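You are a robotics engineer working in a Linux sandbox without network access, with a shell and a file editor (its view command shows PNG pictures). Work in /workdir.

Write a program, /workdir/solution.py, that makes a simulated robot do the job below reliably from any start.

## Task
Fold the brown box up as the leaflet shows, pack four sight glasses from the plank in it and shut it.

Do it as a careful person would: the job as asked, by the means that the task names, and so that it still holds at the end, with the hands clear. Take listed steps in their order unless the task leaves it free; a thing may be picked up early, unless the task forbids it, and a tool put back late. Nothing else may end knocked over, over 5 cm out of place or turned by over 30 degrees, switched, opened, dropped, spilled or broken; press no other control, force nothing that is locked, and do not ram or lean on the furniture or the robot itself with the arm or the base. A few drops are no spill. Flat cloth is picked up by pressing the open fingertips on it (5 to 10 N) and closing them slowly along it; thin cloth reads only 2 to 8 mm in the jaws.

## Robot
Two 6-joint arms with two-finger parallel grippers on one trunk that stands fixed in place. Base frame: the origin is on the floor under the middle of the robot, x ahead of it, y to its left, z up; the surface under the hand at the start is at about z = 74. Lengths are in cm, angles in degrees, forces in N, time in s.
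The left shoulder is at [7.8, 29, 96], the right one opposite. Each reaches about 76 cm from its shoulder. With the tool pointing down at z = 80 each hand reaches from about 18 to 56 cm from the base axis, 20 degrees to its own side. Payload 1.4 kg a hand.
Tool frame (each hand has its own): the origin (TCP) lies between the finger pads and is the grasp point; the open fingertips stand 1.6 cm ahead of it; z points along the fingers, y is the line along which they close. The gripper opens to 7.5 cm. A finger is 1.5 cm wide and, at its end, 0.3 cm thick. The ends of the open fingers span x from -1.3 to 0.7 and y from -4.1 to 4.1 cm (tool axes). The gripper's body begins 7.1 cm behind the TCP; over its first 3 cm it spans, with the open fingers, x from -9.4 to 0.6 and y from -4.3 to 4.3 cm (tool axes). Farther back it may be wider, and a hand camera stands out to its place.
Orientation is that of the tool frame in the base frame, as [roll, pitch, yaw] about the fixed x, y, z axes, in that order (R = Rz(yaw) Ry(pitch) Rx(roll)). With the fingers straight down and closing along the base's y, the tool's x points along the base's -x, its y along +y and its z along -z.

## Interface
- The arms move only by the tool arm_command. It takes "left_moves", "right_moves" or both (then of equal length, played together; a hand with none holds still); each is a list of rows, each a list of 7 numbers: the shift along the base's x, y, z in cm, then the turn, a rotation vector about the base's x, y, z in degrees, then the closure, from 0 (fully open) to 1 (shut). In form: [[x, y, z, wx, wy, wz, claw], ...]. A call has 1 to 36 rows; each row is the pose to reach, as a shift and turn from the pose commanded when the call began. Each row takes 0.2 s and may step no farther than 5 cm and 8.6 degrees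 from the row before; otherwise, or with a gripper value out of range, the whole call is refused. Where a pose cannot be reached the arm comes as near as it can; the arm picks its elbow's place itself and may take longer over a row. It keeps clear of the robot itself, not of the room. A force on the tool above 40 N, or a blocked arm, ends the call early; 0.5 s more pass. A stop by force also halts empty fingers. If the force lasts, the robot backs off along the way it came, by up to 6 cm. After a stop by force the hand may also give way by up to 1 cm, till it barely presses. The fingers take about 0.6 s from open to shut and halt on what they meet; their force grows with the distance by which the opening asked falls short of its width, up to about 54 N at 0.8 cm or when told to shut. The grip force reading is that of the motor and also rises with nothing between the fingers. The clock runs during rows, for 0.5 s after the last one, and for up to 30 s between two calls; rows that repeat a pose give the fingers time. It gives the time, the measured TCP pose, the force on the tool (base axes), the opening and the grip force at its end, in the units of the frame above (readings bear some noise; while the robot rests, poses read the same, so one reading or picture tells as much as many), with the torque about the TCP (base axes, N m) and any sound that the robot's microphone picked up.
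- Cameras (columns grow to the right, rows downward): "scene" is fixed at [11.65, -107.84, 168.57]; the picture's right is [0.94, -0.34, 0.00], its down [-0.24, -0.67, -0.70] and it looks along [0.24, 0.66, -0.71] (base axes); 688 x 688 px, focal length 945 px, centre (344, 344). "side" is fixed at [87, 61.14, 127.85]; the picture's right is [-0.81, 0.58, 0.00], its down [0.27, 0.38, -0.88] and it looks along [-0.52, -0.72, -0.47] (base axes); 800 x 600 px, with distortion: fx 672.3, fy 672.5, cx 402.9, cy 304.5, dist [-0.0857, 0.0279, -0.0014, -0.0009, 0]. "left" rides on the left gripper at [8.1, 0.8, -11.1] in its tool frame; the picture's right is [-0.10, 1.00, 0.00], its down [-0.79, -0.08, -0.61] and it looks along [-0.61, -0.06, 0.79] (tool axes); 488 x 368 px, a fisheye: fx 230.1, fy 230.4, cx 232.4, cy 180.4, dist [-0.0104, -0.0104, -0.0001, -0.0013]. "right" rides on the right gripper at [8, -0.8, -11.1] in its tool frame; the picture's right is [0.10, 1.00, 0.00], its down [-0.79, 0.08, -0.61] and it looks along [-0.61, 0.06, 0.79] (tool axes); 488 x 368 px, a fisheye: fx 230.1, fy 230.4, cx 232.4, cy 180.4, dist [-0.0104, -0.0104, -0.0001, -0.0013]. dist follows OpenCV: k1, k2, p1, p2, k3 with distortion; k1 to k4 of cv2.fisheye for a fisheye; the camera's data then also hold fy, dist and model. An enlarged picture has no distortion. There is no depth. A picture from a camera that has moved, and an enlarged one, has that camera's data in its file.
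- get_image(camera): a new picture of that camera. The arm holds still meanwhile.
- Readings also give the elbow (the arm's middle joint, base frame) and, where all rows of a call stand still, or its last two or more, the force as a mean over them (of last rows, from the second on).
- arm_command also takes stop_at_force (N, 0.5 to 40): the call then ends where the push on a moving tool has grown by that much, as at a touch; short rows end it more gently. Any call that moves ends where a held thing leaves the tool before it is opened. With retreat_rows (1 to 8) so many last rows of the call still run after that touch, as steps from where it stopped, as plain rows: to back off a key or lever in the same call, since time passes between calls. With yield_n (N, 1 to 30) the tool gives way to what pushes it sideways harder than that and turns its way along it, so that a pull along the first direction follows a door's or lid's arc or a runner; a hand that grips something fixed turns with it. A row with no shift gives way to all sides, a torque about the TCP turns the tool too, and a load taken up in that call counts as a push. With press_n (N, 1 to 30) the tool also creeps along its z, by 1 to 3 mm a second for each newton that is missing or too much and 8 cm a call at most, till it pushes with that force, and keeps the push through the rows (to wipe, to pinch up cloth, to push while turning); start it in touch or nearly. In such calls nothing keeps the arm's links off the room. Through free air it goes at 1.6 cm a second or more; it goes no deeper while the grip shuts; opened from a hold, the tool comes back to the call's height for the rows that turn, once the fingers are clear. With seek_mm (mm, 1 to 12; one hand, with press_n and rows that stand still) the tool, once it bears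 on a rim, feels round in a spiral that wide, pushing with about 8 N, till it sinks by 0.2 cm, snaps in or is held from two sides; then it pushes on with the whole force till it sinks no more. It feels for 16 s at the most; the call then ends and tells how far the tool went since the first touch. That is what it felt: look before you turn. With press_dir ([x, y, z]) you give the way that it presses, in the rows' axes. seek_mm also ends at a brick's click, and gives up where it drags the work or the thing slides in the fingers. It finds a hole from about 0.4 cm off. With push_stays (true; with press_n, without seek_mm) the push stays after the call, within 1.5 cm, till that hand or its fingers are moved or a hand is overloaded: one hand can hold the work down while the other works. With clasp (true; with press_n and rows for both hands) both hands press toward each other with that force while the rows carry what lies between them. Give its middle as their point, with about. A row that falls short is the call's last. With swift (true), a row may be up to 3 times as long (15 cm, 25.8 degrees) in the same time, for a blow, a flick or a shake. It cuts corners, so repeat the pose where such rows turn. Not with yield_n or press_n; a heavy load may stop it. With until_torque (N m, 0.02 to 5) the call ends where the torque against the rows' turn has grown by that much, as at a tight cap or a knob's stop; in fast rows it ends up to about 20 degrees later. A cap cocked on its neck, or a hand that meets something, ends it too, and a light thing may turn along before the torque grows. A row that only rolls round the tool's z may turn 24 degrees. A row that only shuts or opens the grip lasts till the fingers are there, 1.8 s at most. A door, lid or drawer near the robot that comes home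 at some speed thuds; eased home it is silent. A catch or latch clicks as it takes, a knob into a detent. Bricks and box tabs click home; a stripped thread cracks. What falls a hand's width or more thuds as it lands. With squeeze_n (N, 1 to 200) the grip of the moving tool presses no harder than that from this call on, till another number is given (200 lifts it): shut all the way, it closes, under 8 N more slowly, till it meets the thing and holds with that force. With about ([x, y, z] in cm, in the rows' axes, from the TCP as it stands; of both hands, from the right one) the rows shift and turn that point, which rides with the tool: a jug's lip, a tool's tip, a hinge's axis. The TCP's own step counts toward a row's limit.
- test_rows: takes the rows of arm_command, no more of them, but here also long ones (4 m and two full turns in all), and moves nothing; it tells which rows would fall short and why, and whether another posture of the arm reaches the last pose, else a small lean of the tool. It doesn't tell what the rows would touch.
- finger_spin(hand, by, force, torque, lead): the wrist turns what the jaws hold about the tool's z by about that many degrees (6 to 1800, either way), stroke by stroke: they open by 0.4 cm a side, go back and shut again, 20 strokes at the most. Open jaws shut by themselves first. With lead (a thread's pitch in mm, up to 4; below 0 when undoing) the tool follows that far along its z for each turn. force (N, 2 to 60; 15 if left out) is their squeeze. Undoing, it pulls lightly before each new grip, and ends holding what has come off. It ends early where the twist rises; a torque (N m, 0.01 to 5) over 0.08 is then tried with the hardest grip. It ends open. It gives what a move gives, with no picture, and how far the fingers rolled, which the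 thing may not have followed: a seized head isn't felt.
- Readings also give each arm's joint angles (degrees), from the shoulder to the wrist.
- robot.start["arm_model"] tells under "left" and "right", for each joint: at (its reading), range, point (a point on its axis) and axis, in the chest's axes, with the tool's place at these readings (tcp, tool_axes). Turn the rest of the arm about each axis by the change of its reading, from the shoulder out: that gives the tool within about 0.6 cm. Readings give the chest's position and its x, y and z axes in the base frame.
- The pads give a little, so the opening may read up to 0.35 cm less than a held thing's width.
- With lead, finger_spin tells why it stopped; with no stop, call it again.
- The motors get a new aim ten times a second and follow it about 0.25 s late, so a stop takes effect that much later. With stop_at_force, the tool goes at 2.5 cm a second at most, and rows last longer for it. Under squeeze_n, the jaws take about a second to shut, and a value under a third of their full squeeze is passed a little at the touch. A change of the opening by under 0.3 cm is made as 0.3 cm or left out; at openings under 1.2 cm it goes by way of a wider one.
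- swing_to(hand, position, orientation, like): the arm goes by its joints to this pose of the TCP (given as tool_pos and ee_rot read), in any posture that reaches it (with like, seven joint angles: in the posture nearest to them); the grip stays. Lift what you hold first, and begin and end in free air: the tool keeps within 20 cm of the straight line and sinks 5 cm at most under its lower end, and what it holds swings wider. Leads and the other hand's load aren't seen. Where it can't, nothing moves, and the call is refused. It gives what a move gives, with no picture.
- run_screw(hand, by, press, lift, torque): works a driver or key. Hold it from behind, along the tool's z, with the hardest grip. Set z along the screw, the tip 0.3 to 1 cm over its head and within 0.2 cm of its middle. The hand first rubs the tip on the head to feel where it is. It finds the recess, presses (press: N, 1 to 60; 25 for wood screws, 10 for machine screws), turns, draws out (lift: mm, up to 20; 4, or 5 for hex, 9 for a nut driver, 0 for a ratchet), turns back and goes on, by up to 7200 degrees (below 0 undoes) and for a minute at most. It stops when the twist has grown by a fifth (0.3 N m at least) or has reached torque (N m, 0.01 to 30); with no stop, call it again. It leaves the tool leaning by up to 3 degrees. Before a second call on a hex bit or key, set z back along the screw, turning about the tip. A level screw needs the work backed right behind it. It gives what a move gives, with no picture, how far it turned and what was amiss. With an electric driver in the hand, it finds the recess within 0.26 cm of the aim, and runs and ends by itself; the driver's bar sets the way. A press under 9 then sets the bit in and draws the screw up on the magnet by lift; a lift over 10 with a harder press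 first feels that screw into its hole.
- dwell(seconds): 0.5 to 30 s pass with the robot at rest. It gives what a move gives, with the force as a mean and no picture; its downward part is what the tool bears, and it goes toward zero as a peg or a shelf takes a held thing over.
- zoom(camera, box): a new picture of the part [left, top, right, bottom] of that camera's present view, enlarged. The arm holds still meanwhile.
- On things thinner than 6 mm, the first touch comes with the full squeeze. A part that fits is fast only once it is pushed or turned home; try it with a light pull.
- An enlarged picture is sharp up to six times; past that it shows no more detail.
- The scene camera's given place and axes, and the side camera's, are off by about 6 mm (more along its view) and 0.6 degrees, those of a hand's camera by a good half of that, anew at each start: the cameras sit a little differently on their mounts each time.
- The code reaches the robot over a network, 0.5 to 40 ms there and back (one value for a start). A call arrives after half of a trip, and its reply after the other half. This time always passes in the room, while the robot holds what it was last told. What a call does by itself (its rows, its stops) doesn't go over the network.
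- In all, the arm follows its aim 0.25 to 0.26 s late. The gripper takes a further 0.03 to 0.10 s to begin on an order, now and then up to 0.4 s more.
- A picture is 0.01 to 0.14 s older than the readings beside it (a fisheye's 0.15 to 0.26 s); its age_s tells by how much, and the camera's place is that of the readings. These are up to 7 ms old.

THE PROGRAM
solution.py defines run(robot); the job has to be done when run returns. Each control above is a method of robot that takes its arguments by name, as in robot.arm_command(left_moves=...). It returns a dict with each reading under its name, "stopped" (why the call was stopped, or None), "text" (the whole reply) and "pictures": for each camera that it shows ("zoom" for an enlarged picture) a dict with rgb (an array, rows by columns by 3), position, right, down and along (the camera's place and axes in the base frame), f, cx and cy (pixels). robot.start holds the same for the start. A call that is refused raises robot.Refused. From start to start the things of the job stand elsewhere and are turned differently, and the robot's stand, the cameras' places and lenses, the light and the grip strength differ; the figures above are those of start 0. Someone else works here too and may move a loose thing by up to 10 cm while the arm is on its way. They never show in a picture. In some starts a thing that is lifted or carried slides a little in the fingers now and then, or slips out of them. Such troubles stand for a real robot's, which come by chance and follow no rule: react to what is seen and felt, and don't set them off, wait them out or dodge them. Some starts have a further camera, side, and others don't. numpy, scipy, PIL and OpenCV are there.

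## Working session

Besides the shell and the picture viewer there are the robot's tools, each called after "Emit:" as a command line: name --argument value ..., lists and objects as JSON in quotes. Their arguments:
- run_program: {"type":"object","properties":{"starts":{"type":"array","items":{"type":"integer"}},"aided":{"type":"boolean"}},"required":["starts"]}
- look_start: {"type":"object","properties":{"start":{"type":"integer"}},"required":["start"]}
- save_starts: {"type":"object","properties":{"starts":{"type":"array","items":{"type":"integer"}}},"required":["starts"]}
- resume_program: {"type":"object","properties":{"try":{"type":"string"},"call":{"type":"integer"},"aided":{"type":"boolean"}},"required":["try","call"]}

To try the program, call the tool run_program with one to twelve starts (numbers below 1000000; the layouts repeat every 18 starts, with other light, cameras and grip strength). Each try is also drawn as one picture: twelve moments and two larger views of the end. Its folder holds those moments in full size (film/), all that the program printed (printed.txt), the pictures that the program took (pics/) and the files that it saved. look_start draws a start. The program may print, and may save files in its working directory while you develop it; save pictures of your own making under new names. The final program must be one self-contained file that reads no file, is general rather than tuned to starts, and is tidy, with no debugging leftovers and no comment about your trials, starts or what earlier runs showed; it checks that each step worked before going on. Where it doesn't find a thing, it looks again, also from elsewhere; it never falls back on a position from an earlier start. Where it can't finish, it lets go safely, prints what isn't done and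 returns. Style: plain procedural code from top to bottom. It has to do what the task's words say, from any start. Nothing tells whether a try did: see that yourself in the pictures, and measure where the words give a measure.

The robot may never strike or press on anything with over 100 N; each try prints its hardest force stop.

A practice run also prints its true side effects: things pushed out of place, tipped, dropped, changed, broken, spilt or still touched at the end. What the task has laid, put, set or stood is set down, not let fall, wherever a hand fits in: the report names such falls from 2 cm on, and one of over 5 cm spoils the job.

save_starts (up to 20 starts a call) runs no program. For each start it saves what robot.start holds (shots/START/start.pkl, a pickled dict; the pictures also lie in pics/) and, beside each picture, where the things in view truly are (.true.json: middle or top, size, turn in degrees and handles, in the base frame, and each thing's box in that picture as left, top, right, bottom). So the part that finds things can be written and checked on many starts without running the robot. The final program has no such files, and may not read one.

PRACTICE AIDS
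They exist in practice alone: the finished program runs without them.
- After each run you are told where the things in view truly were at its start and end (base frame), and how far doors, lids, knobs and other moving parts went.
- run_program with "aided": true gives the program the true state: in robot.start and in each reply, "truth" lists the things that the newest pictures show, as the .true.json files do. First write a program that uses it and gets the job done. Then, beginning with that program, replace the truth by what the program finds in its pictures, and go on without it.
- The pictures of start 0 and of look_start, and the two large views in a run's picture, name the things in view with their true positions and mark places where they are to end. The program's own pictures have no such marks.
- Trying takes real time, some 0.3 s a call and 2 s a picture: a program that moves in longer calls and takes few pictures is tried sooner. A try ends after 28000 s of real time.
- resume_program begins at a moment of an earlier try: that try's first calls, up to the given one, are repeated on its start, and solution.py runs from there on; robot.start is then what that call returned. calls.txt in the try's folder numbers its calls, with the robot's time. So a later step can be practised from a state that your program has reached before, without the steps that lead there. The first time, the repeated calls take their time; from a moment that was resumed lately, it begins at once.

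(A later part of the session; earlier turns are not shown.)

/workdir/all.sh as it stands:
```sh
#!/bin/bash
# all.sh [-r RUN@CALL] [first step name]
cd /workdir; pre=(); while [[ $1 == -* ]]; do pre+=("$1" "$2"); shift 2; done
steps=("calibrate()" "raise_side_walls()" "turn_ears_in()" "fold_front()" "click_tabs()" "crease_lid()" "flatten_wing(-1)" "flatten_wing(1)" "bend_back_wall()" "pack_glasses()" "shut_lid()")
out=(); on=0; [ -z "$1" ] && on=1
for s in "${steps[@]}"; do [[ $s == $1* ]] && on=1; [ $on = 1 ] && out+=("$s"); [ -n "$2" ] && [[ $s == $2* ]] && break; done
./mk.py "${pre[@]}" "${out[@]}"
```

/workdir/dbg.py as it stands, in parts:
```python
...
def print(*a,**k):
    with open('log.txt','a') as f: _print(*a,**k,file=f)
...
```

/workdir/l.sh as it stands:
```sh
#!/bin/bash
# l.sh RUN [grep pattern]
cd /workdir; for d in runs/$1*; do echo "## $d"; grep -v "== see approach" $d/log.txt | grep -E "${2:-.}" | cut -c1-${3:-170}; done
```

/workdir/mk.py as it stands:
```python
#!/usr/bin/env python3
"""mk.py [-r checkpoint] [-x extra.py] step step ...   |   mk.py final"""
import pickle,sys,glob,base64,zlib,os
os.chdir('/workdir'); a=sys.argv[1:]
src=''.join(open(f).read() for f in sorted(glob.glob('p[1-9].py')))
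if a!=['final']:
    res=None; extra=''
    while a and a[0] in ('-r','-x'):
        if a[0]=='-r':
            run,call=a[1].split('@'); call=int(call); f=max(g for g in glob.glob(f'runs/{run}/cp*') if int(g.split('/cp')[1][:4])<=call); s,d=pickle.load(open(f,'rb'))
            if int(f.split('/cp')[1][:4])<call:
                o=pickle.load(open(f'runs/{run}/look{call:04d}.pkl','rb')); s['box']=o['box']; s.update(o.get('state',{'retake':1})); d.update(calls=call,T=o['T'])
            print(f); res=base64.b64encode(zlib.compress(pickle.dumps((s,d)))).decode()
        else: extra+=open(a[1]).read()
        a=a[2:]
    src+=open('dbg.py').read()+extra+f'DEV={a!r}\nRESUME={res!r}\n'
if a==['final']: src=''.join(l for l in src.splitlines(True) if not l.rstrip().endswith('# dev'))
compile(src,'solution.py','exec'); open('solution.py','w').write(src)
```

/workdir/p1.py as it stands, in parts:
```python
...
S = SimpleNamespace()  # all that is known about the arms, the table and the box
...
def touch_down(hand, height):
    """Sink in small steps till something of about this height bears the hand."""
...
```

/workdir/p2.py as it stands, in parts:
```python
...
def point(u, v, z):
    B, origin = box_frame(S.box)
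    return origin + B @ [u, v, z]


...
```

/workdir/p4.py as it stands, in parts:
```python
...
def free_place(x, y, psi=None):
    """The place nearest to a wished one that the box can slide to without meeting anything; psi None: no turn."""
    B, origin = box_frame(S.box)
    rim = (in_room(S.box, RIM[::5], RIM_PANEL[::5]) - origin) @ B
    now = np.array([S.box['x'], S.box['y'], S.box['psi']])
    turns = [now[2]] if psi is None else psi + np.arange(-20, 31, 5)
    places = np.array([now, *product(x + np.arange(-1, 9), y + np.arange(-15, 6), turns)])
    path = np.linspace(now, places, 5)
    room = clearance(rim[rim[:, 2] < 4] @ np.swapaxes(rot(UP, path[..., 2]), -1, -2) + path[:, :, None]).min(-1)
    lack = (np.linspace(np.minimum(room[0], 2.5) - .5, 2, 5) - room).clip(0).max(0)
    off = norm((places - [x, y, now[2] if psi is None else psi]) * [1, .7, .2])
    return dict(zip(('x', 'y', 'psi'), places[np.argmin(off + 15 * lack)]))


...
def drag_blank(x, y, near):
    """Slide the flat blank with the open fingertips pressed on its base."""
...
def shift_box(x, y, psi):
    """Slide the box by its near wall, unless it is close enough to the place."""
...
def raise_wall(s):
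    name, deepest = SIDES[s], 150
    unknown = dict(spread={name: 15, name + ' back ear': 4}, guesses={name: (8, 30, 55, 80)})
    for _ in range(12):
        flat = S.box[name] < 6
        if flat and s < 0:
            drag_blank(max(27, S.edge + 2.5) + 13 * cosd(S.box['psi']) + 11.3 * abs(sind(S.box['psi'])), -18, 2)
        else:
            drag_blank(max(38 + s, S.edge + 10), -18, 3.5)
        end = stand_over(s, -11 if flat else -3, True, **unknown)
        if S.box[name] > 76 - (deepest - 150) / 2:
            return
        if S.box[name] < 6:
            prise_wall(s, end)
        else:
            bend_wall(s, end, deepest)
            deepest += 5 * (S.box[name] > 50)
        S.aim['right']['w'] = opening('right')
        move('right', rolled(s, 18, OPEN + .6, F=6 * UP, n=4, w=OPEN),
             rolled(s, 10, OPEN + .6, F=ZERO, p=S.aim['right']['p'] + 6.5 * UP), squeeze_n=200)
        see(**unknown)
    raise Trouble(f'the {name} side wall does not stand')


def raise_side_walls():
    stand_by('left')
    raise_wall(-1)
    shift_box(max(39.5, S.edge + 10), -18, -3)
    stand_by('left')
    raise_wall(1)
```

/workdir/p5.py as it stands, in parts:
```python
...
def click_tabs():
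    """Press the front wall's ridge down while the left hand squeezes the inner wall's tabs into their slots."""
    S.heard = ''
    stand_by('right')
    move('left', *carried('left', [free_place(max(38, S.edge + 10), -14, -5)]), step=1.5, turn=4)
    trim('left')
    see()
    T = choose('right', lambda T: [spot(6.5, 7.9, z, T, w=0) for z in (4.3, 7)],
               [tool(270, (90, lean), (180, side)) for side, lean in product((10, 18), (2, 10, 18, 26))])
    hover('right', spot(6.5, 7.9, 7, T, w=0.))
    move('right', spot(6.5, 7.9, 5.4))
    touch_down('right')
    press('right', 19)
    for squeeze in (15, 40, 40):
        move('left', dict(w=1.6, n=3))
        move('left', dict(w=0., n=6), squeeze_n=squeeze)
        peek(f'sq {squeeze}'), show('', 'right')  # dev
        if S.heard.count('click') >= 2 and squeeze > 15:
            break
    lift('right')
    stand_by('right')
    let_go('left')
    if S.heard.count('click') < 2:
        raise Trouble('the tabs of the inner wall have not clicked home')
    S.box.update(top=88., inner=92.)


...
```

```bash
cd /workdir && ./l.sh 090_start2 . 150 | head -120
```

```text
## runs/090_start2
-- calibrate() done #43 t76 cpu 8
== see drag_blank:1059 #64 t106 box 43.6 -16.4 10 (e 0.33 0.28 -0.3)
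prise level -1.6 w 7.08 g 14.9 7.0/24 5.57/22 2.38/21
== see raise_wall:1169 #97 t137 box 43.6 -16.4 10 (e 0.11 0.20 -0.2) N 4(6)
bend 24 gap 2.6 w 6.66 6.58/20 5.29/17 3.16/18 2.69/21 2.24/21 1.79/20 1.32/22 == held #124 t171 box 44.2 -16.2 10 (e -0.41 0.09 -0.2) N 15
== see raise_wall:1169 #128 t174 box 44.2 -16.2 10 (e 0.15 0.23 -0.4)
== see drag_blank:1059 #150 t195 box 37.7 -17.6 13 (e 0.31 0.13 0.3)
bend 12 gap 2.4 w 6.33 6.13/21 4.98/14 3.89/16 == held #178 t221 box 38.7 -17.2 12 (e -0.83 -0.13 1.0) N 50
== see raise_wall:1169 #182 t224 box 38.8 -17.2 12 (e 0.03 0.12 0.0) N 22(31)
bend 32 gap 2.9 w 6.72 6.3/22 5.6/22 3.7/17 3.28/24 2.86/21 2.44/21 1.99/22 1.46/20 == held #209 t258 box 38.8 -17.2 12 (e 0.21 0.12 -0.0) N 138 Nfe -
== see raise_wall:1169 #213 t261 box 38.8 -17.2 12 (e 0.07 0.24 0.0) N 82(85) Nfe 0(0) Nbe 0(0)
  pinch r -8.48 -1.91 1.39 |e -0.1 0.1 -0.0 |r 0 0 0 |F -1 -0 3 | 0.22 51.2
== see shift_box:1071 #233 t281 box 39.0 -18.3 -3 (e 0.22 0.34 0.4)
prise level -2.2 w 6.3 g 13.4 6.24/25 5.96/24 2.46/22
== see raise_wall:1169 #271 t320 box 39.0 -18.3 -3 (e 0.41 0.11 0.3) F 10(14) Fbe 5(0)
bend 13 gap 2.4 w 5.6 5.49/18 5.18/19 3.92/15 == held #298 t346 box 37.1 -18.4 -2 (e 2.27 0.20 -0.8) F 42
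== see raise_wall:1169 #302 t349 box 37.1 -18.3 -2 (e 0.43 0.23 0.5) F 22(25)
bend 23 gap 2.6 w 6.27 5.96/19 4.87/12 3.84/15 3.67/19 3.05/25 2.69/29 2.52/29 2.52/28 == held #335 t389 box 34.8 -18.4 0 (e 2.67 0.26 -1.6) F 66
== see raise_wall:1169 #339 t392 box 34.2 -18.4 0 (e 0.47 0.14 -0.2) F 29(30)
== see drag_blank:1059 #363 t415 box 37.9 -18.2 -2 (e 0.19 0.20 -0.4)
   STOP 395 stopped in row 2 (right hand): the force on the tool passed  raise_side_walls:1178 raise_wall:1164 bend_wall:1137
== see raise_wall:1169 #399 t449 box 35.9 -18.3 0 (e 0.11 0.33 -0.2) F 56(52)
bend 53 gap 4.0 w 4.37 4.06/22 3.05/17 1.34/10 1.76/17 == held #434 t490 box 34.8 -18.3 1 (e 1.17 0.27 -1.2) F 137 Ffe -5 Fbe -5
== see raise_wall:1169 #438 t492 box 34.8 -18.3 1 (e 0.38 0.12 -0.2) F 81(81) Ffe -0(0) Fbe 0(0)
== see drag_blank:1059 #459 t511 box 37.6 -18.3 0 (e 0.06 0.28 -0.3)
-- raise_side_walls() done #464 t515 cpu 12
  pinch l -8.26 5.89 1.39 |e 0.1 -0.1 -0.0 |r -1 -0 -0 |F -2 2 1 | 0.22 50.8
  ear r 6.70 5.16 1.10 |e 1.2 -0.2 -0.2 |r -1 -2 0 |F -1 0 -0 | 3.56 0.0
== bent #476 t548 box 36.8 -19.1 -2 tilt 1 F 68 N 85 Ffe 161
  ear r 6.83 -4.91 1.75 |e 1.4 0.5 0.4 |r 1 -4 0 |F -3 0 1 | 3.56 0.0
== bent #482 t564 box 37.1 -18.6 -1 tilt 1 F 75 Ffe 82 Fbe 167
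  ear r -6.40 -4.90 1.45 |e -0.9 0.5 0.2 |r 2 2 1 |F 2 -1 -1 | 3.53 0.0
== bent #488 t576 box 37.7 -18.3 0 (e 0.04 0.29 -0.7) Fbe 85 Nbe 166
  pinch r 8.61 -4.15 1.41 |e 0.1 -0.2 0.0 |r -0 -0 0 |F -3 -0 1 | 0.22 51.1
  ear l -6.41 5.12 1.42 |e -1.0 -0.3 0.1 |r -1 2 -1 |F -2 3 1 | 3.61 0.1
== bent #506 t612 box 38.1 -18.7 1 (e -0.22 0.69 -1.4) F 85 N 76 Nfe 158
== see turn_ears_in:1216 #513 t622 box 38.0 -18.6 1 (e 0.14 0.14 -0.1) F 81(79) N 73(85) Nfe 80(83)
-- turn_ears_in() done #513 t622 cpu 5
  pinch r 8.45 -4.10 1.26 |e -0.1 -0.1 -0.1 |r -0 0 0 |F -3 -1 1 | 0.22 47.1
== under #529 t642 box 38.1 -19.4 2 tilt 17 F 91 bk 15
== 90 #532 t646 box 37.9 -18.3 2 (e 0.33 -0.13 -1.1) Ffe 90 Nfe 92 fr 91 top 7 in 5 bk 0
   l -4.04 8.52 7.29 |e -0.0 -0.1 0.3 |r -1 -0 -0 |F -1 6 2 | 0.0 38.9
== over #534 t649 box 37.9 -18.3 3 (e 0.33 -0.13 -2.1) N 76 Ffe 102 Nfe 104 top 48 in 13
   l -3.88 5.55 6.81 |e 0.1 0.1 0.3 |r 0 -1 -0 |F -1 4 5 | 5.26 0.6
== (5, 4.9) #536 t650 box 37.9 -18.3 3 (e 0.33 -0.13 -2.1) N 86 Nfe 108 top 76
   l -3.90 5.05 5.13 |e 0.1 0.0 0.2 |r 0 -0 -0 |F 0 2 5 | 5.26 0.7
== (5, 3.4) #538 t651 box 37.9 -18.3 3 (e 0.33 -0.13 -2.1) N 92 Ffe 90 Nfe 98 top 96
   l -3.91 4.70 3.83 |e 0.1 -0.3 0.4 |r -1 -0 -1 |F -0 2 4 | 4.28 0.6
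== (5.5, 2.1) #540 t652 box 37.9 -18.3 3 (e 0.33 -0.13 -2.1) Nfe 92 in 35
   l -3.84 5.39 2.56 |e 0.2 -0.1 0.5 |r 0 -0 -0 |F -1 3 6 | 3.39 1.3
== (6.3, 1.4) #542 t654 box 37.9 -18.3 3 (e 0.33 -0.13 -2.1) in 55
   l -3.78 6.38 1.88 |e 0.2 0.1 0.5 |r 0 -1 -0 |F -1 3 6 | 2.44 2.2
== shut #544 t656 box 37.9 -18.4 3 (e 0.33 -0.03 -2.1) top 69 in 111
   l -3.62 8.31 1.94 |e 0.4 0.0 0.5 |r 0 -1 1 |F -0 -1 7 | 0.84 50.9
-- fold_front() done #546 t658 cpu 1
== see click_tabs:1260 #554 t667 box 37.6 -14.5 -4 tilt 1
   heard click, click click_tabs:1268
== sq 15 #569 t692 box 37.0 -13.5 -9 (e 0.84 -0.49 5.1) top 86 in 95
   r 6.58 8.47 4.69 |e 0.1 0.1 -0.2 |r 0 -0 0 |F -1 -2 13 | 0.0 35.6
== sq 40 #572 t695 box 37.0 -13.5 -8 (e 0.84 -0.49 4.1)
   r 6.59 8.49 4.69 |e 0.1 0.1 -0.2 |r 0 -0 0 |F -1 -1 12 | 0.0 35.4
-- click_tabs() done #577 t712 cpu 4
  pinch l -0.17 8.25 1.70 |e -0.2 -0.1 0.1 |r -0 1 0 |F 2 -2 -1 | 0.87 50.9
far wing 13.2 [ 50.  -3.   0. -33.  30.] [-1.  0.  0.]
== see crease_flap:1353 #595 t736 box 45.3 -9.8 -32 tilt 29
  far wing r 10.16 -25.23 -0.23 |e 0.2 0.1 -0.1 |r -0 -0 -0 |F 2 -1 -0 | 0.22 26.7
== rolled #606 t755 box 45.1 -10.1 -32 tilt 30 Fw 118
near wing 8.6 [ 51.   0.   0. -10.  26.] [-0.9  0.4 -0. ]
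== see crease_flap:1353 #617 t774 box 49.4 -8.0 -11 tilt 26
  near wing r -10.06 -25.34 -0.13 |e -0.1 0.0 -0.0 |r -0 -0 0 |F 0 -1 0 | 0.25 26.5
== rolled #625 t791 box 49.7 -7.8 -12 tilt 26 tk -20 Nw 116
tuck 14.1 [50. -1.  0. -3. 22.] [-0.8  0.6 -0. ]
== see crease_flap:1353 #635 t807 box 48.7 -9.3 -3 tilt 23 tk -7(0) Nw 58(56)
  tuck r -0.15 -30.69 -1.08 |e -0.2 0.1 -0.0 |r -0 0 0 |F -3 2 1 | 0.25 25.4
== rolled #644 t827 box 49.1 -9.1 -3 tilt 22 tk 106 Fw 59
-- crease_lid() done #652 t846 cpu 6
== held #673 t868 box 37.7 -12.0 -8 (e 0.30 0.20 0.0) Nw 172
-- flatten_wing(-1) done #674 t870 cpu 0
== held #695 t892 box 37.7 -12.0 -8 (e 0.31 0.10 0.0) Fw 171
-- flatten_wing(1) done #696 t895 cpu 1
  pinch r -0.24 8.20 1.46 |e -0.2 -0.2 -0.1 |r -0 0 -0 |F -1 1 0 | 0.87 50.8
== pitched #708 t914 box 37.7 -20.1 -9 tilt 78 Fbe 89 Nbe 88 bk 78
== see bend_back_wall:1409 #715 t927 box 37.6 -12.0 -9 (e 0.20 0.18 0.3) Fbe 84(83) Nbe 85(83) top 83(88) bk 25(24) Fw 94(95)
-- bend_back_wall() done #715 t927 cpu 1
== see survey_glasses:1430 #720 t933 box 37.6 -12.0 -9 (e 0.31 0.42 0.5)
glasses [] [[56.4, 10.5, 75.8], [48.6, 11.1, 75.8], [33.0, 11.8, 75.8], [40.0, 10.5, 75.8]]
['l22:3.8'] glass error 0.15 0.55 0.00   glass l -9.03 22.84 1.30 |e 0.0 -0.1 -0.0 |r -0 -0 -1 |F -1 2 1 | 5.15 22.9
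  set l 3.66 -3.83 1.41 |e 0.4 -0.4 0.6 |r -1 -1 -0 |F 0 1 0 | 5.15 23.7
== see survey_glasses:1430 #741 t963 box 37.6 -12.0 -9 (e 0.30 0.36 0.5)
glasses [[4.3, -4.3]] [[56.4, 10.3, 75.8], [48.6, 11.1, 75.8], [39.9, 10.5, 75.8]]
['l17:3.8'] glass error 0.10 0.45 0.00   glass l -0.97 23.56 1.31 |e 0.1 -0.0 -0.0 |r -0 -0 0 |F -1 2 0 | 5.15 24.8
  set l -3.13 -3.62 1.09 |e 0.2 -0.2 0.2 |r -0 -0 -0 |F -2 0 0 | 5.15 24.7
== see survey_glasses:1430 #762 t991 box 37.6 -12.0 -9 (e 0.27 0.34 0.5)
glasses [[-2.7, -4.1], [4.3, -4.2]] [[56.4, 10.3, 75.8], [48.4, 10.9, 75.8]]
['l17:3.7'] glass error -0.10 0.50 0.00   glass l 6.84 24.17 1.39 |e 0.1 -0.2 0.0 |r -0 -0 -0 |F -2 0 3 | 5.15 24.5
  set l 3.56 2.99 1.08 |e 0.3 -0.1 0.2 |r -0 -0 -0 |F -0 0 5 | 5.15 24.1
== see survey_glasses:1430 #783 t1020 box 37.6 -12.0 -9 (e 0.30 0.38 0.5)
glasses [[-2.7, -4.1], [4.0, 2.6], [4.3, -4.1]] [[56.4, 10.3, 75.8]]
['l17:3.8'] glass error -0.15 0.35 0.00   glass l 14.18 24.75 1.05 |e -0.5 0.0 -0.3 |r -0 1 -0 |F 4 -2 2 | 5.12 23.4
  set l -3.15 2.72 1.32 |e 0.2 -0.4 0.5 |r -1 -0 0 |F -2 1 0 | 5.12 23.5
== see survey_glasses:1430 #806 t1051 box 37.6 -12.0 -9 (e 0.26 0.38 0.5)
glasses [[-2.2, 2.0], [-2.7, -4.0], [4.0, 2.6], [4.3, -4.1]] []
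-- pack_glasses() done #806 t1051 cpu 7
== up #828 t1078 box 37.6 -12.0 -8 (e 0.27 0.01 -1.0) Fbe 89 Nbe 89 bk 88 lid 5
   r 0.21 -8.98 7.70 |e 0.2 0.0 0.2 |r 0 -1 -0 |F -3 -1 0 | 0.0 39.7
== L20 19 #830 t1080 box 37.6 -11.9 -9 (e 0.27 -0.09 0.0) bk 91 lid 14
   r 0.04 -7.66 8.28 |e 0.0 -0.1 -0.1 |r -0 -1 -0 |F -1 -3 -1 | 0.0 39.1
== L40 39 #833 t1082 box 37.6 -11.8 -9 (e 0.27 -0.19 0.0) lid 34
   r -0.00 -5.39 8.98 |e -0.0 -0.1 0.1 |r -1 -0 -0 |F -2 -3 0 | 0.0 39.3
== L55 55 #836 t1084 box 37.5 -11.8 -9 (e 0.37 -0.19 0.0) lid 53
   r 0.01 -2.37 9.23 |e 0.0 0.3 0.2 |r 1 0 -0 |F -3 -1 2 | 0.0 39.1
== L68 69 #839 t1086 box 37.5 -11.8 -10 (e 0.37 -0.19 1.0) lid 67
   r -0.04 0.23 8.26 |e -0.0 0.2 -0.0 |r -0 0 0 |F -3 -2 2 | 0.0 39.1
== L75 76 #842 t1088 box 37.5 -11.9 -10 (e 0.37 -0.09 1.0) lid 75
   r 0.14 1.04 7.25 |e 0.1 0.1 -0.1 |r 0 -0 -0 |F 4 2 -0 | 0.0 39.8
== half #846 t1094 box 37.5 -11.9 -10 (e 0.37 -0.09 1.0) tk 73
   l -0.02 8.83 4.95 |e -0.0 0.5 -0.4 |r 1 -0 -1 |F -4 6 -3 | 0.0 37.7
   r 0.04 0.89 7.32 |e 0.0 -0.0 -0.0 |r -0 0 -0 |F -2 -3 6 | 0.0 39.5
== guided #849 t1096 box 37.5 -11.9 -10 (e 0.37 -0.09 1.0) tk 98
```

```bash
cd /workdir && python3 - <<'E'
import re
def sub(f,a,b,n=1):
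    s=open(f).read(); assert s.count(a)>=1,(f,a); open(f,'w').write(s.replace(a,b))
sub('p4.py',"product(x + np.arange(-1, 9), y","product(x + np.arange(-7, 9), y")
sub('p4.py',"    return dict(zip(('x', 'y', 'psi'), places[np.argmin(off + 15 * lack)]))","    return dict(zip(('x', 'y', 'psi'), places[np.argmin(off + 3 * (x - 1 - places[:, 0]).clip(0) + 15 * lack)]))")
sub('p4.py',"drag_blank(max(38 + s, S.edge + 10), -18, 3.5)","drag_blank(max(39 + 2 * s, S.edge + 10), -18, 3.5)")
sub('p4.py',"shift_box(max(39.5, S.edge + 10), -18, -3)","shift_box(max(42, S.edge + 10), -18, -6)")
sub('p5.py',"    touch_down('right')\n","    touch_down('right', point(0, 0, 4.8)[2])\n")
E
cat > sm.py <<'E'
#!/usr/bin/env python3
"""compact summary of runs"""
import sys,glob,re
for d in sorted(glob.glob(f'/workdir/runs/{sys.argv[1]}*'),key=lambda s:(s.split('_start')[0],int(re.sub(r'\D','',s.split('_start')[1]) or 0))):
    L=open(d+'/log.txt').read().splitlines(); o=[]; st={}
    for l in L:
        if l.startswith('==') or '== ' in l:
            for a,v in re.findall(r' (F|N|Ffe|Nfe|Fbe|Nbe|fr|top|in|bk|lid|tk|Fw|Nw) (-?\d+)',l.split('==')[1]): st[a]=v
        if l.startswith('prise'): o.append('p')
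        elif l.startswith('bend'): o.append('b')
        elif 'STOP' in l: o.append('[STOP'+l.split()[1]+' '+l.split()[-1]+']')
        elif 'SHORT' in l: o.append('[SHORT '+l.split()[-1]+']')
        elif 'heard' in l: o.append('('+re.sub(r' \w+:\d+','',l.split('heard ')[1])[:30]+')')
        elif l.startswith('-- '): o.append(' '+l[3:8]+'@'+l.split('#')[1].split()[0]+' ')
        elif 'see drag' in l: o.append('d')
        elif 'glass error' in l: o.append('g')
        elif l.startswith('TROUBLE') or l.startswith('retry'): o.append(' !!'+l[:200]+' ')
    print(d.split('/')[-1],''.join(o),'|',' '.join(f'{a}{v}' for a,v in st.items()))
E
chmod +x sm.py; ./sm.py 090; ./all.sh
```

```text
090_start0  calib@42 dpdpbbpbbbb[STOP445 bend_wall:1137]b raise@488 [SHORT go:745] !!TROUBLE an arm could not get where it was sent ['turn_ears_in:1205', 'shift_box:1067', 'pinch_side:998', 'pinch:982', 'approach:971', 'hover:751', 'go:745', 'move:307', 'move_hands:296']  | N78 Nbe4 Nfe-1 F73 Fbe5
090_start1  calib@42 dpdb[STOP178 bend_wall:1143]bbpbbb raise@394  turn_@442  fold_@478 (click, click) click@511  creas@588  flatt@613 [STOP632 flatten_wing:1390] flatt@635  bend_@656 gggg pack_@751  !!TROUBLE the lid jams ['shut_lid:1597', 'raise_lid:1569']  | N90 Nbe103 Nfe90 F90 Fbe104 Ffe90 bk91 fr91 top86 in94 Fw59 lid45 tk56 Nw96
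090_start2  calib@43 dpbdbbpbbd[STOP395 bend_wall:1137]bd raise@464  turn_@513  fold_@546 (click, click) click@577  creas@652  flatt@674  flatt@696  bend_@715 gggg pack_@806  shut_@866  | N89 Nfe90 Nbe89 F91 Fbe89 Ffe90 bk91 fr91 top83 in95 Fw94 tk85 Nw96 lid93
090_start3  calib@42 dp !!TROUBLE the box is not to be seen as it should be ['raise_side_walls:1175', 'raise_wall:1157', 'drag_blank:1050', 'approach:972', 'see:1660', 'see:674']  | N6 Nbe6
```

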